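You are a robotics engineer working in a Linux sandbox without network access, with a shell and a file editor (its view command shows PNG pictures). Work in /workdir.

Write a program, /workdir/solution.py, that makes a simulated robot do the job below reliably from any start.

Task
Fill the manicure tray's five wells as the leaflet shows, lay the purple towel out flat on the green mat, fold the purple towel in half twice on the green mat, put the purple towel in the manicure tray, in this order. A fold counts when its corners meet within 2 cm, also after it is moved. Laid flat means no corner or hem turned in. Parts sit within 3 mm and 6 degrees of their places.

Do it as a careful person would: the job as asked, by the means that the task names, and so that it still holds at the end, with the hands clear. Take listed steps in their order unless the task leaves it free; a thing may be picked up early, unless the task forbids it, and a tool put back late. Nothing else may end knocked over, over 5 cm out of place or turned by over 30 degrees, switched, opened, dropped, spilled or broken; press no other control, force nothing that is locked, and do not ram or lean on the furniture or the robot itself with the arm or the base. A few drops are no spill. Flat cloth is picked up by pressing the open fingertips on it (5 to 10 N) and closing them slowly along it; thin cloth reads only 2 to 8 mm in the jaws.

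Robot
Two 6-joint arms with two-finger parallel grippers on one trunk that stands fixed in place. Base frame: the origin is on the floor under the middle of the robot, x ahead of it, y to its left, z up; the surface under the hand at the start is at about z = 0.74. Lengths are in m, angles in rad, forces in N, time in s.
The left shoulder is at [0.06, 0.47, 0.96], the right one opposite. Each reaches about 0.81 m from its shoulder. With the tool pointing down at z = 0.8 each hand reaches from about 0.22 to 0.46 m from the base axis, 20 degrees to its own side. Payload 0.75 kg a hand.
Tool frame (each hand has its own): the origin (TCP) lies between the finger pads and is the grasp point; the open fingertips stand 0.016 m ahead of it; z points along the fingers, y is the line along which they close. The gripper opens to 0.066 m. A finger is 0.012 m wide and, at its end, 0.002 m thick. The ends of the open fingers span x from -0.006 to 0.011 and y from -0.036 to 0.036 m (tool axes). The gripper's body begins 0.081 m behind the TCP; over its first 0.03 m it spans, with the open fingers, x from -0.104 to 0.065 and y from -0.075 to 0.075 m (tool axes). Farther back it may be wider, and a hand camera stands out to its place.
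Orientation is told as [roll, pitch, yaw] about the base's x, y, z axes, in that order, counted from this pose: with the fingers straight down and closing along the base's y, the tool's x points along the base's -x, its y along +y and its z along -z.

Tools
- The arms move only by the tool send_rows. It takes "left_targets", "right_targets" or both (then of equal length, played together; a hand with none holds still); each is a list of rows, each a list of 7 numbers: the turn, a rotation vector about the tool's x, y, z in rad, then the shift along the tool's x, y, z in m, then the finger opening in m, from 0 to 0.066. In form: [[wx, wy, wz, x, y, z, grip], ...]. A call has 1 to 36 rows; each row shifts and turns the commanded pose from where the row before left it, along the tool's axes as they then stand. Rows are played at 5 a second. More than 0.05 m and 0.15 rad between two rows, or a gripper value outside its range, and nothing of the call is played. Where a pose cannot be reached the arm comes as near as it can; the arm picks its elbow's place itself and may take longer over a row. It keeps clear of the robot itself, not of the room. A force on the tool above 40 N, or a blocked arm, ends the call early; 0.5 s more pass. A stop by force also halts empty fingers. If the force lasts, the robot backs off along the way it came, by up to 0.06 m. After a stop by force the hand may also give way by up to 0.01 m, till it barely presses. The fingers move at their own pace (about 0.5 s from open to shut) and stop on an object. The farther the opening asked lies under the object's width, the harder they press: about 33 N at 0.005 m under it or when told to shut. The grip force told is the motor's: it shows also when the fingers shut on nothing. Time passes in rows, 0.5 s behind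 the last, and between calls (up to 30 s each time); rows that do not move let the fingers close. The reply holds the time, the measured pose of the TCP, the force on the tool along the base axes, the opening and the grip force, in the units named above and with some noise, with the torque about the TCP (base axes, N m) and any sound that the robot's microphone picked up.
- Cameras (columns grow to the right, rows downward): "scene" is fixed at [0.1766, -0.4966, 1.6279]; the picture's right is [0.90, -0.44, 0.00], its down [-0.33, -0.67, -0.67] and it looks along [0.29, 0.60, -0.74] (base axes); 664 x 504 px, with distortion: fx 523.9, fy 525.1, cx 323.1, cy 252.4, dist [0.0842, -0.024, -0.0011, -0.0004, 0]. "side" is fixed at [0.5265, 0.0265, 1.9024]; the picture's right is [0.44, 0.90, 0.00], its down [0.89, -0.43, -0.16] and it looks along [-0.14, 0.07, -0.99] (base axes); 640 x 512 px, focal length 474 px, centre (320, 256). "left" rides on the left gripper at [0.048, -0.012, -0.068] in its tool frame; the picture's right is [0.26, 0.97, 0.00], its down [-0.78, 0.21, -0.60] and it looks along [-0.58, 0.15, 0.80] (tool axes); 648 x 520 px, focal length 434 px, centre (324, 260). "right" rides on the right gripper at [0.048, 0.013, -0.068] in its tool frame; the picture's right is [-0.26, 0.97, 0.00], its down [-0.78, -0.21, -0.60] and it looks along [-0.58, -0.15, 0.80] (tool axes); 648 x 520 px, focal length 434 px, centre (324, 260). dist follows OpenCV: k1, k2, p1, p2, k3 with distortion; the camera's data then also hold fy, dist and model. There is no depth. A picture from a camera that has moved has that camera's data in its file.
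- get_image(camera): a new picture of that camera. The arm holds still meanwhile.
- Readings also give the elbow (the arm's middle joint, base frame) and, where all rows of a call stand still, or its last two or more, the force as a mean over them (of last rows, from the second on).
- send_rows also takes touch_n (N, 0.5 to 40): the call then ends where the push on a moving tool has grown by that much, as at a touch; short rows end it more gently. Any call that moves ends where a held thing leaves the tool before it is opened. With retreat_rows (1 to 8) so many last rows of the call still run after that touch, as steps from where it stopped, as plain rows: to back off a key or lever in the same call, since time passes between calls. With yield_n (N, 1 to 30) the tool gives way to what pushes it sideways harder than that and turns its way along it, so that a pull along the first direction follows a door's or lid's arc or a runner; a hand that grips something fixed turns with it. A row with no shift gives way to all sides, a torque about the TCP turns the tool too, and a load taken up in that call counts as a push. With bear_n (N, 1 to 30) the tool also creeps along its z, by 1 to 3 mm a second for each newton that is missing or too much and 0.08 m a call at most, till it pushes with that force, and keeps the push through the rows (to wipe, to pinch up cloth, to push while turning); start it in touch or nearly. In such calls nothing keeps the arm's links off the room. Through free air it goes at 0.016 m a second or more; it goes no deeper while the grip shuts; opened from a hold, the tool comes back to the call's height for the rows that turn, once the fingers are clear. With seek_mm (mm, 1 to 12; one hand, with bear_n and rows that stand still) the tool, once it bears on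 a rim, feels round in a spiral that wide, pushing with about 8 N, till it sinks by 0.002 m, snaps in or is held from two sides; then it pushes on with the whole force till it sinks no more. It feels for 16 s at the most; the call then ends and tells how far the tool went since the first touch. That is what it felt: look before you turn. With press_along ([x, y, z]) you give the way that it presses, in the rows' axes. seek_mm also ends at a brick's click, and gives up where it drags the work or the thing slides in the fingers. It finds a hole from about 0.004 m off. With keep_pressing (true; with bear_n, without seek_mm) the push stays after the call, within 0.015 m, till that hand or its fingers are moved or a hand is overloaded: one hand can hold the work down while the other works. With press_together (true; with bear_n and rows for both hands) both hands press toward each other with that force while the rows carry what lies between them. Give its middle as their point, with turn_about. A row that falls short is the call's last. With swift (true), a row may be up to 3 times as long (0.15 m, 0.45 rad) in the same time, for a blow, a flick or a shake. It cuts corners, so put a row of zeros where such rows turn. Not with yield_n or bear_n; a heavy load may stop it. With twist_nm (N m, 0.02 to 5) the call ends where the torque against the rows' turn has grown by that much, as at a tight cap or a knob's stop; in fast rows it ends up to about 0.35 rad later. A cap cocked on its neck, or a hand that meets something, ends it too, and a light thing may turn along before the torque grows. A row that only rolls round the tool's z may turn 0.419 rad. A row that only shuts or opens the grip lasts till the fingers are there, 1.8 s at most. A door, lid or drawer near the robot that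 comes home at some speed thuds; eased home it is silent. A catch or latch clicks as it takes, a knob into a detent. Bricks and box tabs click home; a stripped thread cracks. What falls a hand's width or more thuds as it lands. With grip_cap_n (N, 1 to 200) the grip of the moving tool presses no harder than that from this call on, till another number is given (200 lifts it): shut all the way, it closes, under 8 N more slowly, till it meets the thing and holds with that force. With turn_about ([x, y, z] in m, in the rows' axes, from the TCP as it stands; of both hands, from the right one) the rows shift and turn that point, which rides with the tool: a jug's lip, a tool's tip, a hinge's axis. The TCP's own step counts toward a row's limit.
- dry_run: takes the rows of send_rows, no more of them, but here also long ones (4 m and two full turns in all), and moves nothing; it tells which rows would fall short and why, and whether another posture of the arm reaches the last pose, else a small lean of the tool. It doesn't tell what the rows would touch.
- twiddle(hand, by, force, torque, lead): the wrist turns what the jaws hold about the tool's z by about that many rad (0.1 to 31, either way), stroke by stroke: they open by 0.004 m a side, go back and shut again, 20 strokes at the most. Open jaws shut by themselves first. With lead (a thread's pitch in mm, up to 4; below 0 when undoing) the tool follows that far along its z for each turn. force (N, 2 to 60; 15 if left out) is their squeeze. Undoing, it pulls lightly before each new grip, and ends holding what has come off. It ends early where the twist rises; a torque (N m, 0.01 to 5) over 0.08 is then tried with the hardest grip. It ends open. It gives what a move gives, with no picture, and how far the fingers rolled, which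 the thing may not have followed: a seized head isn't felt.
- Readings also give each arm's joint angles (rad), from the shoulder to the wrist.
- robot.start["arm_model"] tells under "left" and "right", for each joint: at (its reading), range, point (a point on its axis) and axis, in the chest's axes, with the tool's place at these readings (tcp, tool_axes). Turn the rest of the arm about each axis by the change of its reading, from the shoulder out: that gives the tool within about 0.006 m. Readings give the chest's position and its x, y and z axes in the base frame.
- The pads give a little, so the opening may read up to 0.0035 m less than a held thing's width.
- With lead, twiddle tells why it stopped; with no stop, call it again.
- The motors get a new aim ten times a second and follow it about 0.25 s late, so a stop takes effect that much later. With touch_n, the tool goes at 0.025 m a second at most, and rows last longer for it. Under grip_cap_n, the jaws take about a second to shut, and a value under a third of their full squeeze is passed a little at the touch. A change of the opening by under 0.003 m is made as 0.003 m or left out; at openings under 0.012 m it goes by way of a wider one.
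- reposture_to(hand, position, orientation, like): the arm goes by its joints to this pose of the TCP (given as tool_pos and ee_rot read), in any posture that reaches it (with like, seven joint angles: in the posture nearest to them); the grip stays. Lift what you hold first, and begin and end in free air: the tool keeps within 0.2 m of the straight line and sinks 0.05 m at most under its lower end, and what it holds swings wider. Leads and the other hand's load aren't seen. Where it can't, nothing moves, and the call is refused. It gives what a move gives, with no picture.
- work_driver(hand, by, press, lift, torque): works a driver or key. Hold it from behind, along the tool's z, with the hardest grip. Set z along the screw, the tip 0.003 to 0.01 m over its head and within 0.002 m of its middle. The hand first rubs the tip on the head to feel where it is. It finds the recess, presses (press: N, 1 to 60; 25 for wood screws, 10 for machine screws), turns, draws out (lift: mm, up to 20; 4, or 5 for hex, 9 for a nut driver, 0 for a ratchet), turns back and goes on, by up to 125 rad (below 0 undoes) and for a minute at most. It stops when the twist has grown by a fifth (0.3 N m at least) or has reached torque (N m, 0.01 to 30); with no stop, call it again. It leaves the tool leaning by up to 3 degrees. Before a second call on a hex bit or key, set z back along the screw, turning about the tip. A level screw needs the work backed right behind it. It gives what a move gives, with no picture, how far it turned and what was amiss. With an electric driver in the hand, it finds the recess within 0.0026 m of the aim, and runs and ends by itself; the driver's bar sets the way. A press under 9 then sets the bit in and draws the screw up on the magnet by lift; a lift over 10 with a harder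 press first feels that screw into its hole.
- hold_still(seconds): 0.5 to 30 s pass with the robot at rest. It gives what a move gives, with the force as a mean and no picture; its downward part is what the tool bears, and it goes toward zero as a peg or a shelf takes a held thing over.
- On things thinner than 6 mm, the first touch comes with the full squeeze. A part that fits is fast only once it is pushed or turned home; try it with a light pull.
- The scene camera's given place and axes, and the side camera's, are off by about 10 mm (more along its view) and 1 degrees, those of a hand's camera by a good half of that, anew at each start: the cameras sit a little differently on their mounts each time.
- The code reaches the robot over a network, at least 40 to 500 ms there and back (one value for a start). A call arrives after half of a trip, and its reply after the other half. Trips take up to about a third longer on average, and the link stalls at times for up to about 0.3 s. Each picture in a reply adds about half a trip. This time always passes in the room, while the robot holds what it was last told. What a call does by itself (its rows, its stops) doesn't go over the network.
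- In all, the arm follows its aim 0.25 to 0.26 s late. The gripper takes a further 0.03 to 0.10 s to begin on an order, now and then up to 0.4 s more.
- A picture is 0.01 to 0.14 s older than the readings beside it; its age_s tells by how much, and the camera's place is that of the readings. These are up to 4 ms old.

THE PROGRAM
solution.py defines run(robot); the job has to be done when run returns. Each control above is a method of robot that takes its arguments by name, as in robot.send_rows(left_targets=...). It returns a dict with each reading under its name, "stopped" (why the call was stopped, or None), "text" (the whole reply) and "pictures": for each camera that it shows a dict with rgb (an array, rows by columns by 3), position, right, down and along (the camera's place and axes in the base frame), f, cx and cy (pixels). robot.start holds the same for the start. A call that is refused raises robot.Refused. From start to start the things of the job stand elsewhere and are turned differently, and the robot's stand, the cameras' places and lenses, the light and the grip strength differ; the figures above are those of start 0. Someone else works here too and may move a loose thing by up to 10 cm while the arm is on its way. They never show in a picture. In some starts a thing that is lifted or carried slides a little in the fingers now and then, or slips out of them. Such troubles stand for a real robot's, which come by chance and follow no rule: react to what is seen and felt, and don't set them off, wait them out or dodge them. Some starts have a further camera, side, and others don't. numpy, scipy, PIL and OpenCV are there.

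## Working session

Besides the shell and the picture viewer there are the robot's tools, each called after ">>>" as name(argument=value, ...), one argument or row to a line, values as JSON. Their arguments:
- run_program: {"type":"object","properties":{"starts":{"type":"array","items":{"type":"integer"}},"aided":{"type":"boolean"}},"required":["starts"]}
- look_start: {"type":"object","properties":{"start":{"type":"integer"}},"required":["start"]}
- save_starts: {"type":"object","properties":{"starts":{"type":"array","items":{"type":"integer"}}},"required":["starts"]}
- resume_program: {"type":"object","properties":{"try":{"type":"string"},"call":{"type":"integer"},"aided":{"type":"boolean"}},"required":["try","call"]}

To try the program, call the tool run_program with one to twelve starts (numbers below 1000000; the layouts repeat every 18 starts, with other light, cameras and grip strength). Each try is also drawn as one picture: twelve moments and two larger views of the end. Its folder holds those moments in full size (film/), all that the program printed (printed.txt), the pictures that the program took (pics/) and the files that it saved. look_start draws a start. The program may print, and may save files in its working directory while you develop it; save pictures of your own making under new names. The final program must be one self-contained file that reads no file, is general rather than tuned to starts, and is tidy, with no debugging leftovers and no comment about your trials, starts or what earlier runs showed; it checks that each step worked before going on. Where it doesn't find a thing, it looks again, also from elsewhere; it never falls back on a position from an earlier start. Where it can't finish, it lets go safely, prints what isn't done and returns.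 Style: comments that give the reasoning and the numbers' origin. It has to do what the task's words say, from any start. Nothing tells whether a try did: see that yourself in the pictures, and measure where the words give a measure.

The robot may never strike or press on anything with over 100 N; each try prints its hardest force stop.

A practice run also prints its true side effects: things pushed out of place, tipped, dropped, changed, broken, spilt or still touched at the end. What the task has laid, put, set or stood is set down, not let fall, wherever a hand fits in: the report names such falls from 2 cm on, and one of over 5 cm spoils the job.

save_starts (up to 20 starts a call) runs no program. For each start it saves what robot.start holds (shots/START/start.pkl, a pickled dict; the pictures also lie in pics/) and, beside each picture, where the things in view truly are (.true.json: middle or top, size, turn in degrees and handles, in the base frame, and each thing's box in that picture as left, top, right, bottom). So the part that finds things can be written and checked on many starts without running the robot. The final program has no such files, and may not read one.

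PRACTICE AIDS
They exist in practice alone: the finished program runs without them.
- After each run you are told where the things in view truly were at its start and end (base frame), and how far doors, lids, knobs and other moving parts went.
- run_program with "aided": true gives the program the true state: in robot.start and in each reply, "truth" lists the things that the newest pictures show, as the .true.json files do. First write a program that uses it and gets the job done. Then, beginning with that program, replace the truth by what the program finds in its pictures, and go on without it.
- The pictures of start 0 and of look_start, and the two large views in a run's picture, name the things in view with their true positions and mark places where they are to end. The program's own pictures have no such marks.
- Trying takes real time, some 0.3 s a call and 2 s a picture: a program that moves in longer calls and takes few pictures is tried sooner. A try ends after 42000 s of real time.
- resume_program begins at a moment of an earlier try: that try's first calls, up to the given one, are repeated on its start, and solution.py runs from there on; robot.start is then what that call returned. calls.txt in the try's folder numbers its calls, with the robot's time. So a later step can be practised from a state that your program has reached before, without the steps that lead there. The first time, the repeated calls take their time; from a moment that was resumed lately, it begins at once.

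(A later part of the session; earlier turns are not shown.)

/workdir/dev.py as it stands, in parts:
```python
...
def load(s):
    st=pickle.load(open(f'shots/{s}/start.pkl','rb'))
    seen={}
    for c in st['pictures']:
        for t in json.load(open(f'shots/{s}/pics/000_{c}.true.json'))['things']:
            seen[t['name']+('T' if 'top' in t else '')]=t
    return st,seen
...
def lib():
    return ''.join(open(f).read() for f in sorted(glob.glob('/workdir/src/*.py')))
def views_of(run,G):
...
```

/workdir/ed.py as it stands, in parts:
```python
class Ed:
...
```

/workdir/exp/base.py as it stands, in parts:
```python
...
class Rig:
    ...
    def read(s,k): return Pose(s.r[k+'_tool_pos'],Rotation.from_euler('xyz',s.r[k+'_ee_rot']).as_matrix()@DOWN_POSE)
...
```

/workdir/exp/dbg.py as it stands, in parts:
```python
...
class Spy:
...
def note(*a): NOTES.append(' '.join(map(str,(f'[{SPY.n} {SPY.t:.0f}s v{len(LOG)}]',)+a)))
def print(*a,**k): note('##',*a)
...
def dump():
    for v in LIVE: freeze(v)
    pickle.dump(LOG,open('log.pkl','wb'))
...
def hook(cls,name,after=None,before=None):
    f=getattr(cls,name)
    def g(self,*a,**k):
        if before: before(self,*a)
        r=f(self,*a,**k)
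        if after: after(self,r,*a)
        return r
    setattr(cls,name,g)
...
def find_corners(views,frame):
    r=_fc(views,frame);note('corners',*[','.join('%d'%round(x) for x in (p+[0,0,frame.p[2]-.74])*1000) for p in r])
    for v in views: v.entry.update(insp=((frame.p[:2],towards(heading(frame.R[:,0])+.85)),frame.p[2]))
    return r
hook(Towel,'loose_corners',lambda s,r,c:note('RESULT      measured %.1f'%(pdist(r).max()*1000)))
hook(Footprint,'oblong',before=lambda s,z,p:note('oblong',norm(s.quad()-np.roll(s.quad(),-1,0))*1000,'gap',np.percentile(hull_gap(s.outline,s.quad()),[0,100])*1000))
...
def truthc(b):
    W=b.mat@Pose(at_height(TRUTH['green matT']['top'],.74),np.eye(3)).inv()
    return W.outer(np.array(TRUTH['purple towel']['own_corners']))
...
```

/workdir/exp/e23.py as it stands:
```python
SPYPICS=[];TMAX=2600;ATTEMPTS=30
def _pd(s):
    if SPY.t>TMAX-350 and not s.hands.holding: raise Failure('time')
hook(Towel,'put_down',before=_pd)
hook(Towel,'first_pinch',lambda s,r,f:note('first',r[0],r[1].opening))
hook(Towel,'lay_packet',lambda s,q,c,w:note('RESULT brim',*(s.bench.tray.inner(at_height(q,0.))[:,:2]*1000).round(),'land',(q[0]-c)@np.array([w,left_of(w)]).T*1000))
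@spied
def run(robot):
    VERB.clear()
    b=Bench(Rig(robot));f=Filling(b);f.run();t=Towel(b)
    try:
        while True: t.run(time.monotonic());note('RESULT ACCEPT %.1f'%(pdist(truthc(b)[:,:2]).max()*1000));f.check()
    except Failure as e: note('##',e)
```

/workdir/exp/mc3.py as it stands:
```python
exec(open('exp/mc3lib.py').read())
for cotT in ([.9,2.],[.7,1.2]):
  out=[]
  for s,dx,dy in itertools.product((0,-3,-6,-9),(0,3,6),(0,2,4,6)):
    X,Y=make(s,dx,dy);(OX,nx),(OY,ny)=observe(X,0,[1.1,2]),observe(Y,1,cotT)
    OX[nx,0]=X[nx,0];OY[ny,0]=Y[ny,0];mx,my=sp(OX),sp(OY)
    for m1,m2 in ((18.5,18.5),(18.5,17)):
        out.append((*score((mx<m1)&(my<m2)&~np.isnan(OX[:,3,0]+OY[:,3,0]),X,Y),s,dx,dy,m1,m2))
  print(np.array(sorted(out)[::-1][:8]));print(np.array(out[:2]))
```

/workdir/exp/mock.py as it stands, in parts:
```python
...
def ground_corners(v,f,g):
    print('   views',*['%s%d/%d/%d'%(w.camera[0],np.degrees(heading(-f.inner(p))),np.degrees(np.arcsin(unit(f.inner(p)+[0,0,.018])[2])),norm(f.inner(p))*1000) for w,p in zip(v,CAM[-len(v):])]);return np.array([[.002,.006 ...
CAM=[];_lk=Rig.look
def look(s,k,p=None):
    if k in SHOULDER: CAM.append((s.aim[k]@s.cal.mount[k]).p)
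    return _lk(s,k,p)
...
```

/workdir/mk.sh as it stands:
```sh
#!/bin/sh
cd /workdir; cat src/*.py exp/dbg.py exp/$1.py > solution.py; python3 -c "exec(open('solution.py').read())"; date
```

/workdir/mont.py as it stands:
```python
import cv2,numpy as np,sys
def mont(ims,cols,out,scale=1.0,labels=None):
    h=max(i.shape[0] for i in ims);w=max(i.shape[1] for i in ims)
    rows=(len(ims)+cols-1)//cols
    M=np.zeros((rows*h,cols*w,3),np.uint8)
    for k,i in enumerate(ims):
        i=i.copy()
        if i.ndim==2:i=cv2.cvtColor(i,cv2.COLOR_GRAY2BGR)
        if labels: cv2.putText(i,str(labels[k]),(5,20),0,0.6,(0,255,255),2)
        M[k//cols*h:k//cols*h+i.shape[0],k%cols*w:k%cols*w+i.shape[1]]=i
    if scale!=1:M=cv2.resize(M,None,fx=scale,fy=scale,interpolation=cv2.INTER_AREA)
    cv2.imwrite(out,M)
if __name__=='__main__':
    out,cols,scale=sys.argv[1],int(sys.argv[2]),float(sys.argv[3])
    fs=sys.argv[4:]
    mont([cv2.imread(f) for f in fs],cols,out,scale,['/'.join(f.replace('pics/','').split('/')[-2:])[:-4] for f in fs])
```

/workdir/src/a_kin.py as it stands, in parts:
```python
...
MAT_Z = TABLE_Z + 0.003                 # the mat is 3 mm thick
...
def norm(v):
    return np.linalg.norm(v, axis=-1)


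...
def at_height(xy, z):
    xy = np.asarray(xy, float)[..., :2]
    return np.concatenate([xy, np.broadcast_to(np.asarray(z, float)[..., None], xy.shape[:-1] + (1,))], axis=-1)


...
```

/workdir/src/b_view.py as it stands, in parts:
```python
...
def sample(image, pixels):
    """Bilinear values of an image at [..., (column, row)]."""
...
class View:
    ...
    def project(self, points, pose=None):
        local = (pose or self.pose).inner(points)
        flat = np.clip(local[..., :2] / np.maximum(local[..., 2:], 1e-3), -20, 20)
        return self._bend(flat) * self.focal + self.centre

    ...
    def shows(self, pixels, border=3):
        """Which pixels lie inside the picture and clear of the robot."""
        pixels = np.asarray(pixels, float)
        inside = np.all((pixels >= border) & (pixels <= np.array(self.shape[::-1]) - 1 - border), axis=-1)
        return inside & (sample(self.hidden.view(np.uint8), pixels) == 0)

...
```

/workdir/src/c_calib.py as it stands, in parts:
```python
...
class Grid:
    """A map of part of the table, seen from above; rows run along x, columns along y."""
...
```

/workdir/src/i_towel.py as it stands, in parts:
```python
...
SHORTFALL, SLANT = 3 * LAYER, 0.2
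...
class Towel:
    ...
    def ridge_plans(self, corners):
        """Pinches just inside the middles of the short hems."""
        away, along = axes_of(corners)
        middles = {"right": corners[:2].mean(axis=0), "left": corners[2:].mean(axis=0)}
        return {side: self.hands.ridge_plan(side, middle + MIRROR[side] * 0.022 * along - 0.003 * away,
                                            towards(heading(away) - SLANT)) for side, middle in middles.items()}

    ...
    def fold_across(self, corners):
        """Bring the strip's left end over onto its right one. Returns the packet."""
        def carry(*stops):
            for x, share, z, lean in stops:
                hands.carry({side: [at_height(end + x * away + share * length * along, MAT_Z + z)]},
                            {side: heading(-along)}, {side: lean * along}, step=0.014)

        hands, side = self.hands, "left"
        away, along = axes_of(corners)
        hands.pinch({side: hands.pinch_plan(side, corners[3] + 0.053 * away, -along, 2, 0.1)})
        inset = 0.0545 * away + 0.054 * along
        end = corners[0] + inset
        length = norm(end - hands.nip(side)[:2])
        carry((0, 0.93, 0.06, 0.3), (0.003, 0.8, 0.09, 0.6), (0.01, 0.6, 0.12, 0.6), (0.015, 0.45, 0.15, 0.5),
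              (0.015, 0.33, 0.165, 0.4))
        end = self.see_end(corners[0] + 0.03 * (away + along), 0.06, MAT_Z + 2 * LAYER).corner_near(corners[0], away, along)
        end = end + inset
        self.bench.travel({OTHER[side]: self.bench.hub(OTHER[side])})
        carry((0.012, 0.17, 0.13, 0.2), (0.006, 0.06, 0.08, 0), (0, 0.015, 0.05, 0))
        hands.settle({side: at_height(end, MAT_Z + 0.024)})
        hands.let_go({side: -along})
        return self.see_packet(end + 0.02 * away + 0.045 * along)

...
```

```bash
cd /workdir && cat > exp/ve.py <<'E'
import re,glob,numpy as np,pickle
np.set_printoptions(precision=1,suppress=True,linewidth=200)
R=[]
def ax(q):
    a=q[2]+q[3]-q[0]-q[1];a/=np.linalg.norm(a);return np.array([[a[1],-a[0]],a])
for f in sorted(glob.glob('runs/091_*/notes.txt')+glob.glob('runs/10?_*/notes.txt')):
    d=None;F=[0,0,0]
    for l in open(f):
        if 'RESULT hand' in l: hand=int(l.split()[-1])
        if 'RESULT fold1' in l: d=dict(run=f[5:8],s=re.search(r'start(\d+)',f)[1],hand=hand,one=np.array([x.split(',') for x in l.split('|')[1].split()],float)[:,:2],v=int(re.search(r'v(\d+)',l)[1]));continue
        if d is None: continue
        if '] quad' in l:
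            q=np.array([x.split() for x in re.findall(r'\[([-\d. ]+)\]',l)],float)
            if 'q1' not in d: d['q1']=q
            elif 'two' in d: d['q2']=q;R.append(d);d=None;continue
        for tag in ('down','up','laid'):
            if f' {tag} l' in l and tag not in d: d[tag]=np.array(re.search(r'nip\[(.*?)\]',l)[1].split(),float);d[tag+'w']=float(re.search(r' w([\d.]+)',l)[1]);d[tag+'m']=np.array(re.search(r'miss\[(.*?)\]',l)[1].split(),float)
        if 'RESULT fold2' in l: d['two']=np.array([x.split(',') for x in l.split('|')[1].split()],float)[:,:2]
        if '##' in l: d=None
pickle.dump(R,open('ve.pkl','wb'))
G={}
for d in R:
    a=ax(d['q1']);loc=lambda p:(p[...,:2]-d['q1'][0])@a.T;one=d['one'];two=loc(d['two']@ax(d['q2'])+d['q2'][0])
    if 'down' not in d: d['down']=d['up']=np.full(3,np.nan);d['upw']=np.nan
    dn,ld=loc(d['down']),loc(d['laid'])
    x=np.r_[one[2]-dn,one[3]-dn,two[2]-ld,two[3]-ld,ld-two[:2].min(0),two[1]-one[1],d['laidw'],d['q1'][0][0],d['q1'][0][1]];G.setdefault((d['run'],d['hand']),[]).append(x)
    if d['run']=='101' and d['hand']>0: print(d['s'],d['v'],'B2,B3-dn %d,%d %d,%d | -ld %d,%d %d,%d | ld-A %d,%d | Amove %d,%d w%.1f at %d,%d'%tuple(x))
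for k,x in sorted(G.items()): print(k,len(x),np.median(x,0),'\n             ',np.std(x,0))
E
python3 - < exp/ve.py
```

```text
102 136 B2,B3-dn -55,14 -52,15 | -ld -30,-65 -42,-42 | ld-A 54,54 | Amove -3,5 w5.7 at 362,-67
102 259 B2,B3-dn -46,15 -58,15 | -ld -45,-57 -49,-40 | ld-A 53,51 | Amove -2,2 w5.2 at 361,-63
102 291 B2,B3-dn -55,13 -52,19 | -ld -42,-57 -42,-46 | ld-A 57,51 | Amove -3,6 w6.0 at 360,-67
103 149 B2,B3-dn -55,16 -44,14 | -ld -35,-70 -37,-46 | ld-A 52,55 | Amove -1,1 w6.5 at 328,-123
103 265 B2,B3-dn -56,10 -44,9 | -ld -38,-58 -35,-41 | ld-A 51,56 | Amove -1,1 w9.9 at 325,-114
106 193 B2,B3-dn -43,15 -58,13 | -ld -38,-62 -41,-40 | ld-A 56,47 | Amove -2,9 w4.3 at 351,-110
106 225 B2,B3-dn -53,14 -58,16 | -ld -46,-61 -52,-47 | ld-A 53,54 | Amove 0,2 w9.0 at 350,-111
106 281 B2,B3-dn -54,14 -52,19 | -ld -47,-59 -53,-41 | ld-A 57,52 | Amove -1,4 w6.4 at 359,-118
90 134 B2,B3-dn -36,11 -56,10 | -ld -27,-58 -53,-33 | ld-A 56,53 | Amove -2,1 w10.8 at 326,-7
90 173 B2,B3-dn -49,12 -50,12 | -ld -49,-60 -48,-40 | ld-A 56,51 | Amove -3,4 w5.8 at 327,-9
90 217 B2,B3-dn -54,11 -48,14 | -ld -52,-58 -50,-40 | ld-A 55,52 | Amove -3,3 w6.0 at 332,-21
91 266 B2,B3-dn -43,14 -57,13 | -ld -42,-42 -46,-24 | ld-A 50,57 | Amove -1,1 w10.1 at 347,-54
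93 151 B2,B3-dn -54,12 -52,13 | -ld -35,-67 -37,-49 | ld-A 57,52 | Amove -1,1 w6.2 at 407,-119
94 257 B2,B3-dn -57,13 -54,14 | -ld -37,-60 -46,-42 | ld-A 56,55 | Amove -5,3 w6.0 at 352,-61
97 286 B2,B3-dn -56,7 -50,20 | -ld -50,-56 -45,-51 | ld-A 58,55 | Amove -4,6 w6.3 at 331,-120
98 318 B2,B3-dn -33,11 -57,16 | -ld -37,-59 -58,-45 | ld-A 53,56 | Amove -3,3 w5.8 at 359,-58
99 143 B2,B3-dn -54,13 -52,17 | -ld -25,-70 -37,-49 | ld-A 56,52 | Amove -3,3 w5.9 at 351,-113
99 267 B2,B3-dn -43,14 -56,12 | -ld -34,-68 -52,-36 | ld-A 56,54 | Amove -1,2 w4.3 at 353,-106
99 337 B2,B3-dn -58,14 -56,17 | -ld -46,-55 -49,-37 | ld-A 59,47 | Amove -2,9 w8.3 at 350,-105
('091', -1) 1 [ -53.3   16.3  -50.3   21.3  -56.9  -79.2  -53.   -62.2   47.9   76.2   -3.7  -21.5    6.6  334.1 -120. ] 
              [0. 0. 0. 0. 0. 0. 0. 0. 0. 0. 0. 0. 0. 0. 0.]
('100', -1) 17 [ -54.8   13.5  -52.7   20.2  -53.   -55.2  -50.7  -42.1   52.4   48.9   -4.     4.6    5.9  339.4 -111.5] 
              [ 5.7  3.1  8.1  2.3  7.1  8.1  8.1  9.1  1.2  4.1  1.8  4.3  0.7 24.8 40.9]
('100', 1) 12 [ -53.8   14.8  -51.3   18.4  -45.1  -55.5  -47.9  -40.4   52.    48.4   -3.     3.6    6.5  360.2 -112.3] 
              [ 9.5  1.6  5.2  4.1  9.9  4.8  4.7  3.9  2.4  1.9  1.2  2.8  1.5 32.5 28.5]
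('101', -1) 27 [ -55.6   11.4  -50.4   19.4  -51.8  -59.1  -47.2  -48.3   57.8   52.3   -3.1    3.1    6.1  361.3 -114.1] 
              [ 1.6  2.4  3.6  1.6  5.1  4.8  4.7  6.9  2.1  2.7  1.2  2.5  0.8 29.8 30.9]
('101', 1) 19 [ -54.2   13.9  -52.9   14.8  -38.8  -59.9  -46.5  -41.4   56.2   53.3   -2.7    3.6    6.   351.6 -105.5] 
              [ 7.2  2.1  4.1  2.9  7.4  6.1  6.4  6.   2.4  2.6  1.3  2.5  1.9 18.7 38.1]
```

```bash
cd /workdir && cat > exp/vf.py <<'E'
from dev import *
exec(lib())
R=pickle.load(open('ve.pkl','rb'));ims=[];lab=[];cur=None
for d in R:
    if d['run']!='101' or (d['s'],d['v']) not in [('102',136),('103',149),('103',265),('93',151),('94',257),('99',143),('99',267),('90',173),('106',225),('102',259)]: continue
    if d['s']!=cur: V=views_of('101_start'+d['s'],globals());cur=d['s']
    q=d['q2'][0]/1000;g=Grid(q-.03,q+[.19,.23],.0008);P=at_height(g.xy,MAT_Z+.02)
    vs=[V[i] for i in range(d['v']+2,d['v']+4)];v=max(vs,key=lambda v:v.shows(v.project(P)).sum())
    im=sample(v.bgr,v.project(P)).astype(np.uint8)[::-1,::-1].copy();ims.append(cv2.convertScaleAbs(im,alpha=1.6,beta=-70));lab.append('%s %d'%(d['s'],d['v']))
mont(ims,5,'v/m.png',.95,lab)
E
python3 - < exp/vf.py
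```

```text
(no output)
```

View /workdir/v/m.png

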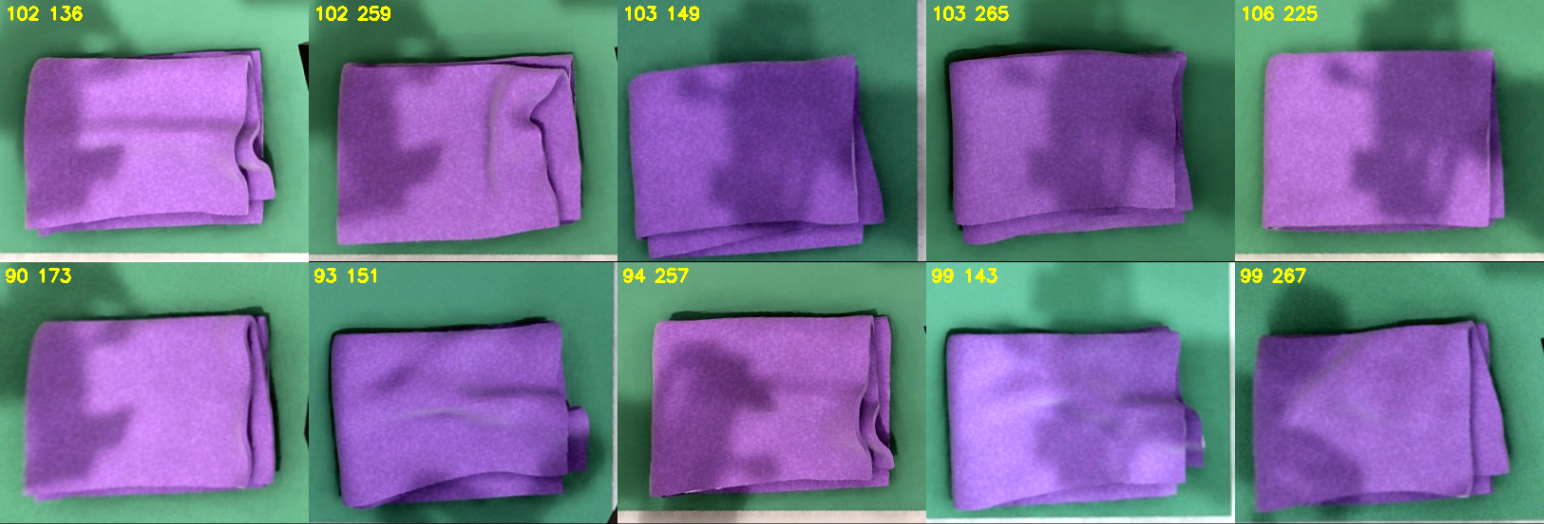

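```bash
cd /workdir && python3 - <<'E'
from ed import Ed
with Ed('i_towel.py') as r:
    r('inset = 0.0545 * away + 0.054 * along','inset = 0.051 * away + 0.059 * along')
    r('0.022 * along - 0.003 * away','0.022 * along - 0.004 * away')
s=open('exp/dbg.py').read()
s=s.replace("for p in r])\n    for v in views: v.entry.update(insp","for p in r[0]],r[1]*100)\n    for v in views: v.entry.update(insp")
s=s.replace("lambda s,r,c:note('RESULT      measured","lambda s,r,c,*a:note('RESULT      measured")
open('exp/dbg.py','w').write(s)
s=open('exp/e23.py').read()
s=s.replace("SPYPICS=[];TMAX=2600","""def _rand(s):
    P=dict(SLANT=np.random.choice([.2,.33]),APP=np.random.choice([0,-.012]));globals().update(P);note('RESULT F',*P.values())
hook(Towel,'lay_flat',before=_rand)
def _laid(s,p):
    if list(p.values())[0][1]<.25: s.rig.look('left');note('   stage',*[','.join('%d'%x for x in c) for c in truthc(s.bench)[TRUTH['order']]*1000-[0,0,740]])
hook(Hands,'settle',lambda s,r,p:_laid(s,p),_laid)
SPYPICS=[];TMAX=2400""")
open('exp/e24.py','w').write(s)
E
grep -n "SHIFT\|ridge" exp/mc3.py | head -5
python3 - <<'E'
import re,glob,numpy as np
D={}
for f in glob.glob('/workdir/runs/100_*/notes.txt'):
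    for l in open(f):
        if 'RESULT F' in l: k=l.split()[5]
        if 'RESULT fold1' in l: one=np.array([x.split(',') for x in l.split('|')[1].split()],float);D.setdefault(k,[]).append([one[0,0]-one[1,0],one[3,0]-one[2,0]])
for k,d in D.items(): print(k,len(d),np.median(d,0))
E
./mk.sh e24; sed -i 's/carry((0.012, 0.17, 0.13, 0.2), (0.006, 0.06, 0.08, 0), (0, 0.015, 0.05, 0))/carry((0.012, 0.17, 0.13, 0.2), (0.006 + APP, 0.06, 0.08, 0), (APP, 0.015, 0.05, 0))/' solution.py; grep -c "APP" solution.py; sed -i 's/^def find_corners(v,f): return np.array(\(.*\))$/def find_corners(v,f): return np.array(\1),np.ones(3)/; s/return np.array(\[\[.002,.006\]\])/return np.array([[.002,.006],[.002,.001]])/' exp/mock.py; S="0" python3 - < exp/mock.py 2>&1 | tail -8 | cut -c1-200
```

```text
-0.008 19 [-13. -13.]
0.0 19 [6. 6.]
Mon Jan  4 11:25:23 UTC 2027
7
   views l104/61/156 l53/69/154 l-9/60/157 l-31/46/160 r53/34/155 l114/26/160
   views l103/61/156 l53/69/154 l-9/60/157 l-19/33/161 l53/27/156 l113/26/160
   first left 0.0 0.038
start 0 0.461 0.17 t 431 cpu 12
```

>>> run_program(
  starts=[873,854,105,867,877,894,829,852,869,874,808,809],
  aided=true,
)

```text
start 873: the program ran to its end; ended at 1270 s after 1048 calls; force stops 0; side effects: man red broken; picture: runs/108_start873/film.png
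truly, at the start (base frame, m): manicure tray middle [0.643, 0.477, 0.751], turned 88.0 degrees; red polish bottle middle [0.306, 0.2, 0.775], turned 3.0 degrees; remover bottle middle [0.329, 0.36, 0.789], turned 120.0 degrees; cuticle cream jar middle [0.427, 0.437, 0.76], turned -6.0 degrees; pink polish bottle middle [0.309, -0.164, 0.775], turned -20.0 degrees; nail buffer block middle [0.462, -0.227, 0.785], turned 54.0 degrees; purple towel middle [0.57, -0.345, 0.762], its own corners [[0.508, -0.251, 0.743], [0.527, -0.393, 0.743], [0.651, -0.448, 0.743], [0.59, -0.195, 0.743]], 29% lying open; green mat top [0.511, 0.07, 0.743], turned 90.0 degrees; manicure tray top [0.642, 0.446, 0.746], turned 178.0 degrees
truly, at the end (base frame, m): manicure tray middle [0.642, 0.477, 0.751], turned 89.0 degrees; red polish bottle middle [-8.867, 2.65, -59.988], turned 3.0 degrees; remover bottle middle [0.544, 0.582, 0.797], turned 0.0 degrees; cuticle cream jar middle [0.649, 0.58, 0.768], turned -119.0 degrees; pink polish bottle middle [0.748, 0.578, 0.783], turned -3.0 degrees; nail buffer block middle [0.595, 0.581, 0.793], turned 177.0 degrees; purple towel middle [0.57, -0.345, 0.762], its own corners [[0.508, -0.251, 0.743], [0.527, -0.393, 0.743], [0.651, -0.448, 0.743], [0.59, -0.195, 0.743]], 29% lying open; green mat top [0.511, 0.07, 0.743], turned 90.0 degrees; manicure tray top [0.642, 0.446, 0.746], turned 179.0 degrees
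t(part)
    ~~~~~~~~~^^^^^^
  File "solution.py", line 1523, in seat
    raise Failure(f"the {part.name} could not be put in its well")
<run_path>.Failure: the red polish could not be put in its well

[1048 1270s v573] end real 1831 cpu 135 MB 433

start 854: the program ran to its end; ended at 2233 s after 1083 calls; force stops 0; side effects: none; picture: runs/108_start854/film.png
truly, at the start (base frame, m): manicure tray middle [0.642, 0.512, 0.751], turned 1.0 degrees; red polish bottle middle [0.309, 0.425, 0.775], turned -141.0 degrees; remover bottle middle [0.4, 0.485, 0.789], turned 57.0 degrees; cuticle cream jar middle [0.356, 0.607, 0.76], turned -96.0 degrees; pink polish bottle middle [0.438, -0.35, 0.775], turned -33.0 degrees; nail buffer block middle [0.411, -0.275, 0.785], turned 165.0 degrees; purple towel middle [0.606, -0.237, 0.762], its own corners [[0.493, -0.162, 0.743], [0.558, -0.281, 0.743], [0.679, -0.343, 0.743], [0.673, -0.091, 0.748]], 29% lying open; green mat top [0.511, 0.12, 0.743], turned 90.0 degrees; manicure tray top [0.61, 0.511, 0.746], turned 91.0 degrees
truly, at the end (base frame, m): manicure tray middle [0.638, 0.512, 0.751], turned 1.0 degrees; red polish bottle middle [0.742, 0.458, 0.783], turned -94.0 degrees; remover bottle middle [0.739, 0.613, 0.797], turned -91.0 degrees; cuticle cream jar middle [0.741, 0.51, 0.768], turned 104.0 degrees; pink polish bottle middle [0.743, 0.411, 0.783], turned -89.0 degrees; nail buffer block middle [0.74, 0.563, 0.793], turned 91.0 degrees; purple towel middle [0.409, 0.242, 0.755], its own corners [[0.354, 0.145, 0.758], [0.347, 0.139, 0.753], [0.345, 0.136, 0.746], [0.336, 0.162, 0.759]], 27% lying open; green mat top [0.511, 0.12, 0.743], turned 90.0 degrees;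 manicure tray top [0.606, 0.511, 0.746], turned 91.0 degrees
[1083 2232s v303] end real 7733 cpu 100 MB 374

start 105: the program ran to its end; ended at 2384 s after 1146 calls; force stops 0; side effects: none; picture: runs/108_start105/film.png
truly, at the start (base frame, m): manicure tray middle [0.522, 0.473, 0.751], turned 172.0 degrees; red polish bottle middle [0.322, 0.372, 0.775], turned -60.0 degrees; remover bottle middle [0.292, 0.452, 0.789], turned -9.0 degrees; cuticle cream jar middle [0.322, 0.545, 0.76], turned -109.0 degrees; pink polish bottle middle [0.326, -0.284, 0.775], turned 171.0 degrees; nail buffer block middle [0.392, -0.31, 0.785], turned -172.0 degrees; purple towel middle [0.491, -0.273, 0.761], its own corners [[0.459, -0.168, 0.743], [0.411, -0.281, 0.743], [0.554, -0.377, 0.743], [0.524, -0.225, 0.775]], 28% lying open; green mat top [0.461, 0.07, 0.743], turned 90.0 degrees; manicure tray top [0.553, 0.469, 0.746], turned -98.0 degrees
truly, at the end (base frame, m): manicure tray middle [0.516, 0.477, 0.751], turned 173.0 degrees; red polish bottle middle [0.42, 0.545, 0.783], turned -176.0 degrees; remover bottle middle [0.402, 0.39, 0.797], turned 83.0 degrees; cuticle cream jar middle [0.414, 0.492, 0.768], turned 140.0 degrees; pink polish bottle middle [0.426, 0.591, 0.783], turned 83.0 degrees; nail buffer block middle [0.408, 0.44, 0.793], turned -8.0 degrees; purple towel middle [0.378, 0.197, 0.755], its own corners [[0.319, 0.107, 0.75], [0.303, 0.091, 0.756], [0.306, 0.104, 0.771], [0.314, 0.116, 0.746]], 27% lying open; green mat top [0.461, 0.07, 0.743], turned 90.0 degrees; manicure tray top [0.547, 0.473, 0.746], turned -97.0 degrees; manicure tray leaflet middle [0.793, 0.028, 0.873], turned -93.0 degrees
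[1146 2383s v318] end real 7923 cpu 115 MB 303

start 867: the program ran to its end; ended at 2562 s after 1227 calls; force stops 0; side effects: none; picture: runs/108_start867/film.png
truly, at the start (base frame, m): manicure tray middle [0.649, 0.455, 0.751], turned 0.0 degrees; red polish bottle middle [0.353, 0.238, 0.775], turned -115.0 degrees; remover bottle middle [0.446, 0.559, 0.789], turned 178.0 degrees; cuticle cream jar middle [0.423, 0.406, 0.76], turned 31.0 degrees; pink polish bottle middle [0.432, -0.351, 0.775], turned -171.0 degrees; nail buffer block middle [0.447, -0.217, 0.785], turned -25.0 degrees; purple towel middle [0.671, -0.329, 0.764], its own corners [[0.621, -0.237, 0.743], [0.641, -0.363, 0.742], [0.749, -0.442, 0.743], [0.705, -0.189, 0.743]], 26% lying open; green mat top [0.561, 0.07, 0.743], turned 90.0 degrees; manicure tray top [0.617, 0.454, 0.746], turned 90.0 degrees
truly, at the end (base frame, m): manicure tray middle [0.645, 0.455, 0.751], turned 0.0 degrees; red polish bottle middle [0.749, 0.4, 0.783], turned -86.0 degrees; remover bottle middle [0.748, 0.555, 0.797], turned -90.0 degrees; cuticle cream jar middle [0.749, 0.453, 0.768], turned -53.0 degrees; pink polish bottle middle [0.748, 0.353, 0.783], turned -91.0 degrees; nail buffer block middle [0.748, 0.505, 0.793], turned 90.0 degrees; purple towel middle [0.617, 0.459, 0.76], its own corners [[0.538, 0.379, 0.749], [0.545, 0.377, 0.77], [0.547, 0.363, 0.766], [0.541, 0.371, 0.758]], 25% lying open; green mat top [0.561, 0.07, 0.743], turned 90.0 degrees; manicure tray top [0.614, 0.455, 0.746], turned 90.0 degrees; white round bead middle [0.556, -0.54, 0.753], turned -90.0 degrees; purple round bead middle [0.506, -0.59, 0.753], turned -90.0 degrees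; manicure tray leaflet middle [0.887, 0.052, 0.873], turned -91.0 degrees; black round bead middle [0.556, -0.59, 0.753], turned -90.0 degrees; gold flat bead middle [0.606, -0.54, 0.75], turned -90.0 degrees; red round bead middle [0.606, -0.59, 0.753], turned -90.0 degrees
[1227 2562s v332] end real 9383 cpu 112 MB 300

start 877: the program ran to its end; ended at 2070 s after 1088 calls; force stops 0; side effects: none; picture: runs/108_start877/film.png
truly, at the start (base frame, m): manicure tray middle [0.521, 0.48, 0.751], turned -82.0 degrees; red polish bottle middle [0.27, 0.36, 0.775], turned 84.0 degrees; remover bottle middle [0.325, 0.566, 0.789], turned 120.0 degrees; cuticle cream jar middle [0.282, 0.464, 0.76], turned 67.0 degrees; pink polish bottle middle [0.278, -0.228, 0.775], turned 115.0 degrees; nail buffer block middle [0.346, -0.292, 0.785], turned 177.0 degrees; purple towel middle [0.545, -0.335, 0.763], its own corners [[0.472, -0.248, 0.743], [0.511, -0.378, 0.742], [0.634, -0.43, 0.743], [0.551, -0.276, 0.775]], 26% lying open; green mat top [0.461, 0.07, 0.743], turned 90.0 degrees; manicure tray top [0.516, 0.511, 0.746], turned 8.0 degrees
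truly, at the end (base frame, m): manicure tray middle [0.521, 0.48, 0.751], turned -82.0 degrees; red polish bottle middle [0.48, 0.37, 0.783], turned -171.0 degrees; remover bottle middle [0.635, 0.392, 0.797], turned -173.0 degrees; cuticle cream jar middle [0.533, 0.378, 0.768], turned 75.0 degrees; pink polish bottle middle [0.434, 0.364, 0.783], turned -172.0 degrees; nail buffer block middle [0.585, 0.385, 0.793], turned -82.0 degrees; purple towel middle [0.392, 0.195, 0.755], its own corners [[0.321, 0.092, 0.749], [0.322, 0.102, 0.763], [0.32, 0.115, 0.767], [0.331, 0.096, 0.746]], 26% lying open; green mat top [0.461, 0.07, 0.743], turned 90.0 degrees; manicure tray top [0.516, 0.511, 0.746], turned 8.0 degrees; manicure tray leaflet middle [0.794, 0.126, 0.873], turned -88.0 degrees
[1088 2070s v299] end real 7601 cpu 107 MB 300

start 894: the program ran to its end; ended at 2255 s after 1250 calls; force stops 0; side effects: none; picture: runs/108_start894/film.png
truly, at the start (base frame, m): manicure tray middle [0.646, 0.513, 0.751], turned 93.0 degrees; red polish bottle middle [0.311, 0.182, 0.775], turned 43.0 degrees; remover bottle middle [0.306, 0.31, 0.789], turned -173.0 degrees; cuticle cream jar middle [0.45, 0.61, 0.76], turned -67.0 degrees; pink polish bottle middle [0.422, -0.258, 0.775], turned -134.0 degrees; nail buffer block middle [0.37, -0.233, 0.785], turned 5.0 degrees; purple towel middle [0.585, -0.277, 0.766], its own corners [[0.511, -0.2, 0.743], [0.57, -0.327, 0.743], [0.682, -0.361, 0.743], [0.551, -0.203, 0.773]], 20% lying open; green mat top [0.511, 0.12, 0.743], turned 90.0 degrees; manicure tray top [0.648, 0.482, 0.746], turned -177.0 degrees
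truly, at the end (base frame, m): manicure tray middle [0.647, 0.515, 0.751], turned 93.0 degrees; red polish bottle middle [0.698, 0.621, 0.783], turned 4.0 degrees; remover bottle middle [0.543, 0.614, 0.797], turned 3.0 degrees; cuticle cream jar middle [0.646, 0.618, 0.768], turned -153.0 degrees; pink polish bottle middle [0.745, 0.623, 0.783], turned 2.0 degrees; nail buffer block middle [0.592, 0.616, 0.793], turned -88.0 degrees; purple towel middle [0.425, 0.241, 0.755], its own corners [[0.357, 0.144, 0.756], [0.361, 0.142, 0.765], [0.354, 0.157, 0.77], [0.367, 0.142, 0.746]], 26% lying open; green mat top [0.511, 0.12, 0.743], turned 90.0 degrees; manicure tray top [0.648, 0.484, 0.746], turned -177.0 degrees; manicure tray leaflet middle [0.83, 0.102, 0.873], turned -92.0 degrees
[1250 2255s v347] end real 8049 cpu 110 MB 372

start 829: the program ran to its end; ended at 2292 s after 1265 calls; force stops 0; side effects: none; picture: runs/108_start829/film.png
truly, at the start (base frame, m): manicure tray middle [0.589, 0.523, 0.751], turned -87.0 degrees; red polish bottle middle [0.311, 0.205, 0.775], turned -32.0 degrees; remover bottle middle [0.377, 0.581, 0.789], turned -172.0 degrees; cuticle cream jar middle [0.407, 0.425, 0.76], turned -20.0 degrees; pink polish bottle middle [0.452, -0.171, 0.775], turned -108.0 degrees; nail buffer block middle [0.334, -0.275, 0.785], turned -67.0 degrees; purple towel middle [0.592, -0.272, 0.762], its own corners [[0.569, -0.169, 0.743], [0.538, -0.306, 0.743], [0.638, -0.395, 0.743], [0.665, -0.134, 0.743]], 29% lying open; green mat top [0.511, 0.12, 0.743], turned 90.0 degrees; manicure tray top [0.587, 0.554, 0.746], turned 3.0 degrees
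truly, at the end (base frame, m): manicure tray middle [0.589, 0.523, 0.751], turned -87.0 degrees; red polish bottle middle [0.538, 0.418, 0.783], turned -177.0 degrees; remover bottle middle [0.694, 0.425, 0.797], turned -178.0 degrees; cuticle cream jar middle [0.591, 0.42, 0.768], turned -30.0 degrees; pink polish bottle middle [0.492, 0.415, 0.783], turned -177.0 degrees; nail buffer block middle [0.645, 0.422, 0.793], turned -87.0 degrees; purple towel middle [0.605, 0.568, 0.758], its own corners [[0.494, 0.607, 0.75], [0.493, 0.614, 0.756], [0.497, 0.616, 0.769], [0.504, 0.618, 0.749]], 26% lying open; green mat top [0.511, 0.12, 0.743], turned 90.0 degrees; manicure tray top [0.588, 0.554, 0.746], turned 3.0 degrees; purple round bead middle [0.456, -0.54, 0.753], turned -90.0 degrees; white round bead middle [0.506, -0.49, 0.753], turned -90.0 degrees; black round bead middle [0.506, -0.54, 0.753], turned -90.0 degrees; gold flat bead middle [0.556, -0.49, 0.75], turned -90.0 degrees; red round bead middle [0.556, -0.54, 0.753], turned -90.0 degrees
[1265 2291s v351] end real 8903 cpu 120 MB 369

start 852: the program ran to its end; ended at 2703 s after 1280 calls; force stops 0; side effects: none; picture: runs/108_start852/film.png
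truly, at the start (base frame, m): manicure tray middle [0.542, 0.469, 0.751], turned -6.0 degrees; red polish bottle middle [0.256, 0.12, 0.775], turned -103.0 degrees; remover bottle middle [0.283, 0.452, 0.789], turned 62.0 degrees; cuticle cream jar middle [0.313, 0.575, 0.76], turned 128.0 degrees; pink polish bottle middle [0.38, -0.342, 0.775], turned -55.0 degrees; nail buffer block middle [0.339, -0.242, 0.785], turned 118.0 degrees; purple towel middle [0.555, -0.341, 0.762], its own corners [[0.488, -0.229, 0.743], [0.509, -0.388, 0.743], [0.622, -0.448, 0.743], [0.632, -0.204, 0.743]], 29% lying open; green mat top [0.461, 0.07, 0.743], turned 90.0 degrees; manicure tray top [0.511, 0.472, 0.746], turned 84.0 degrees
truly, at the end (base frame, m): manicure tray middle [0.539, 0.468, 0.751], turned -5.0 degrees; red polish bottle middle [0.637, 0.403, 0.783], turned -95.0 degrees; remover bottle middle [0.651, 0.558, 0.797], turned -97.0 degrees; cuticle cream jar middle [0.641, 0.456, 0.768], turned 47.0 degrees; pink polish bottle middle [0.633, 0.356, 0.783], turned -95.0 degrees; nail buffer block middle [0.646, 0.509, 0.793], turned 85.0 degrees; purple towel middle [0.511, 0.488, 0.758], its own corners [[0.447, 0.383, 0.749], [0.449, 0.389, 0.767], [0.45, 0.392, 0.772], [0.441, 0.398, 0.749]], 26% lying open; green mat top [0.461, 0.07, 0.743], turned 90.0 degrees; manicure tray top [0.508, 0.471, 0.746], turned 85.0 degrees; white round bead middle [0.456, -0.54, 0.753], turned -90.0 degrees; purple round bead middle [0.406, -0.59, 0.753], turned -90.0 degrees; gold flat bead middle [0.506, -0.54, 0.75], turned -90.0 degrees; black round bead middle [0.456, -0.59, 0.753], turned -90.0 degrees; red round bead middle [0.506, -0.59, 0.753], turned -90.0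 degrees; manicure tray leaflet middle [0.791, 0.057, 0.873], turned -99.0 degrees
[1280 2703s v359] end real 9166 cpu 132 MB 300

start 869: the program ran to its end; ended at 2060 s after 1156 calls; force stops 0; side effects: none; picture: runs/108_start869/film.png
truly, at the start (base frame, m): manicure tray middle [0.559, 0.52, 0.751], turned -3.0 degrees; red polish bottle middle [0.359, 0.629, 0.775], turned 39.0 degrees; remover bottle middle [0.343, 0.471, 0.789], turned -26.0 degrees; cuticle cream jar middle [0.32, 0.401, 0.76], turned 110.0 degrees; pink polish bottle middle [0.371, -0.231, 0.775], turned -52.0 degrees; nail buffer block middle [0.407, -0.166, 0.785], turned -103.0 degrees; purple towel middle [0.572, -0.206, 0.761], its own corners [[0.533, -0.09, 0.76], [0.516, -0.24, 0.743], [0.626, -0.323, 0.743], [0.591, -0.155, 0.783]], 26% lying open; green mat top [0.511, 0.12, 0.743], turned 90.0 degrees; manicure tray top [0.528, 0.521, 0.746], turned 87.0 degrees
truly, at the end (base frame, m): manicure tray middle [0.547, 0.511, 0.751], turned 1.0 degrees; red polish bottle middle [0.651, 0.457, 0.783], turned -88.0 degrees; remover bottle middle [0.647, 0.613, 0.797], turned -91.0 degrees; cuticle cream jar middle [0.65, 0.51, 0.768], turned -8.0 degrees; pink polish bottle middle [0.653, 0.411, 0.783], turned -88.0 degrees; nail buffer block middle [0.648, 0.564, 0.793], turned -88.0 degrees; purple towel middle [0.423, 0.244, 0.755], its own corners [[0.349, 0.161, 0.757], [0.373, 0.134, 0.753], [0.35, 0.14, 0.746], [0.34, 0.17, 0.763]], 28% lying open; green mat top [0.511, 0.12, 0.743], turned 90.0 degrees; manicure tray top [0.515, 0.51, 0.746], turned 91.0 degrees
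[1156 2060s v335] end real 7153 cpu 110 MB 304

start 874: the program ran to its end; ended at 3352 s after 1779 calls; force stops 2, the hardest at 40 N; side effects: man towel is still touched; picture: runs/108_start874/film.png
truly, at the start (base frame, m): manicure tray middle [0.6, 0.519, 0.751], turned 5.0 degrees; red polish bottle middle [0.412, 0.5, 0.775], turned 143.0 degrees; remover bottle middle [0.304, 0.271, 0.789], turned -26.0 degrees; cuticle cream jar middle [0.311, 0.53, 0.76], turned 15.0 degrees; pink polish bottle middle [0.368, -0.295, 0.775], turned 165.0 degrees; nail buffer block middle [0.364, -0.205, 0.785], turned 46.0 degrees; purple towel middle [0.604, -0.247, 0.763], its own corners [[0.526, -0.167, 0.743], [0.577, -0.291, 0.742], [0.704, -0.331, 0.743], [0.603, -0.186, 0.773]], 26% lying open; manicure tray top [0.569, 0.516, 0.746], turned 95.0 degrees
truly, at the end (base frame, m): manicure tray middle [0.595, 0.516, 0.751], turned 6.0 degrees; red polish bottle middle [0.703, 0.471, 0.783], turned -86.0 degrees; remover bottle middle [0.687, 0.626, 0.797], turned -89.0 degrees; cuticle cream jar middle [0.698, 0.523, 0.768], turned -129.0 degrees; pink polish bottle middle [0.708, 0.424, 0.783], turned -84.0 degrees; nail buffer block middle [0.693, 0.577, 0.793], turned 5.0 degrees; purple towel middle [0.479, 0.081, 0.764], its own corners [[0.35, 0.02, 0.751], [0.501, 0.263, 0.867], [0.365, 0.118, 0.746], [0.517, -0.152, 0.758]], 41% lying open; green mat top [0.511, 0.12, 0.743], turned 90.0 degrees; manicure tray top [0.563, 0.513, 0.746], turned 96.0 degrees; white round bead middle [0.506, -0.49, 0.753], turned -90.0 degrees; gold flat bead middle [0.556, -0.49, 0.75], turned -90.0 degrees; black round bead middle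 [0.506, -0.54, 0.753], turned -90.0 degrees; purple round bead middle [0.456, -0.54, 0.753], turned -90.0 degrees; red round bead middle [0.556, -0.54, 0.753], turned -90.0 degrees; manicure tray leaflet middle [0.834, 0.034, 0.873], turned -85.0 degrees
[1779 3352s v417] end real 12863 cpu 119 MB 304

start 808: the program ran to its end; ended at 2105 s after 1090 calls; force stops 0; side effects: none; picture: runs/108_start808/film.png
truly, at the start (base frame, m): manicure tray middle [0.585, 0.473, 0.751], turned -15.0 degrees; red polish bottle middle [0.379, 0.5, 0.775], turned -113.0 degrees; remover bottle middle [0.307, 0.198, 0.789], turned 140.0 degrees; cuticle cream jar middle [0.366, 0.579, 0.76], turned -63.0 degrees; pink polish bottle middle [0.342, -0.302, 0.775], turned 91.0 degrees; nail buffer block middle [0.433, -0.309, 0.785], turned -53.0 degrees; purple towel middle [0.59, -0.288, 0.762], its own corners [[0.543, -0.188, 0.743], [0.554, -0.319, 0.742], [0.666, -0.39, 0.743], [0.61, -0.231, 0.778]], 26% lying open; green mat top [0.511, 0.07, 0.743], turned 90.0 degrees; manicure tray top [0.555, 0.481, 0.746], turned 75.0 degrees
truly, at the end (base frame, m): manicure tray middle [0.584, 0.473, 0.751], turned -15.0 degrees; red polish bottle middle [0.668, 0.392, 0.783], turned -105.0 degrees; remover bottle middle [0.709, 0.542, 0.797], turned -105.0 degrees; cuticle cream jar middle [0.683, 0.443, 0.768], turned -167.0 degrees; pink polish bottle middle [0.657, 0.346, 0.783], turned -104.0 degrees; nail buffer block middle [0.696, 0.495, 0.793], turned -104.0 degrees; purple towel middle [0.418, -0.017, 0.756], its own corners [[0.344, -0.109, 0.748], [0.341, -0.097, 0.77], [0.362, -0.128, 0.76], [0.358, -0.105, 0.751]], 27%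 lying open; green mat top [0.511, 0.07, 0.743], turned 90.0 degrees; manicure tray top [0.553, 0.481, 0.746], turned 75.0 degrees
[1090 2104s v324] end real 7602 cpu 119 MB 295

start 809: the program ran to its end; ended at 2166 s after 1167 calls; force stops 0; side effects: none; picture: runs/108_start809/film.png
truly, at the start (base frame, m): manicure tray middle [0.526, 0.469, 0.751], turned 2.0 degrees; red polish bottle middle [0.261, 0.183, 0.775], turned 16.0 degrees; remover bottle middle [0.276, 0.395, 0.789], turned 6.0 degrees; cuticle cream jar middle [0.335, 0.494, 0.76], turned -111.0 degrees; pink polish bottle middle [0.328, -0.236, 0.775], turned -59.0 degrees; nail buffer block middle [0.252, -0.176, 0.785], turned -8.0 degrees; purple towel middle [0.544, -0.262, 0.763], its own corners [[0.491, -0.159, 0.746], [0.502, -0.307, 0.743], [0.608, -0.383, 0.743], [0.601, -0.115, 0.746]], 29% lying open; green mat top [0.461, 0.07, 0.743], turned 90.0 degrees; manicure tray top [0.494, 0.467, 0.746], turned 92.0 degrees
truly, at the end (base frame, m): manicure tray middle [0.526, 0.469, 0.751], turned 2.0 degrees; red polish bottle middle [0.632, 0.416, 0.783], turned -89.0 degrees; remover bottle middle [0.626, 0.572, 0.797], turned -88.0 degrees; cuticle cream jar middle [0.63, 0.469, 0.768], turned 131.0 degrees; pink polish bottle middle [0.633, 0.369, 0.783], turned -87.0 degrees; nail buffer block middle [0.627, 0.523, 0.793], turned 2.0 degrees; purple towel middle [0.498, 0.48, 0.76], its own corners [[0.429, 0.379, 0.754], [0.435, 0.376, 0.749], [0.45, 0.387, 0.749], [0.426, 0.394, 0.767]], 25% lying open; green mat top [0.461, 0.07, 0.743], turned 90.0 degrees; manicure tray top [0.495, 0.467, 0.746], turned 92.0 degrees; white round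 bead middle [0.456, -0.54, 0.753], turned -90.0 degrees; purple round bead middle [0.406, -0.59, 0.753], turned -90.0 degrees; gold flat bead middle [0.506, -0.54, 0.75], turned -90.0 degrees; black round bead middle [0.456, -0.59, 0.753], turned -90.0 degrees; red round bead middle [0.506, -0.59, 0.753], turned -90.0 degrees; manicure tray leaflet middle [0.802, 0.01, 0.873], turned -94.0 degrees; charm pin middle [0.476, -0.69, 0.813], turned -90.0 degrees
[1167 2166s v331] end real 7782 cpu 113 MB 298
```

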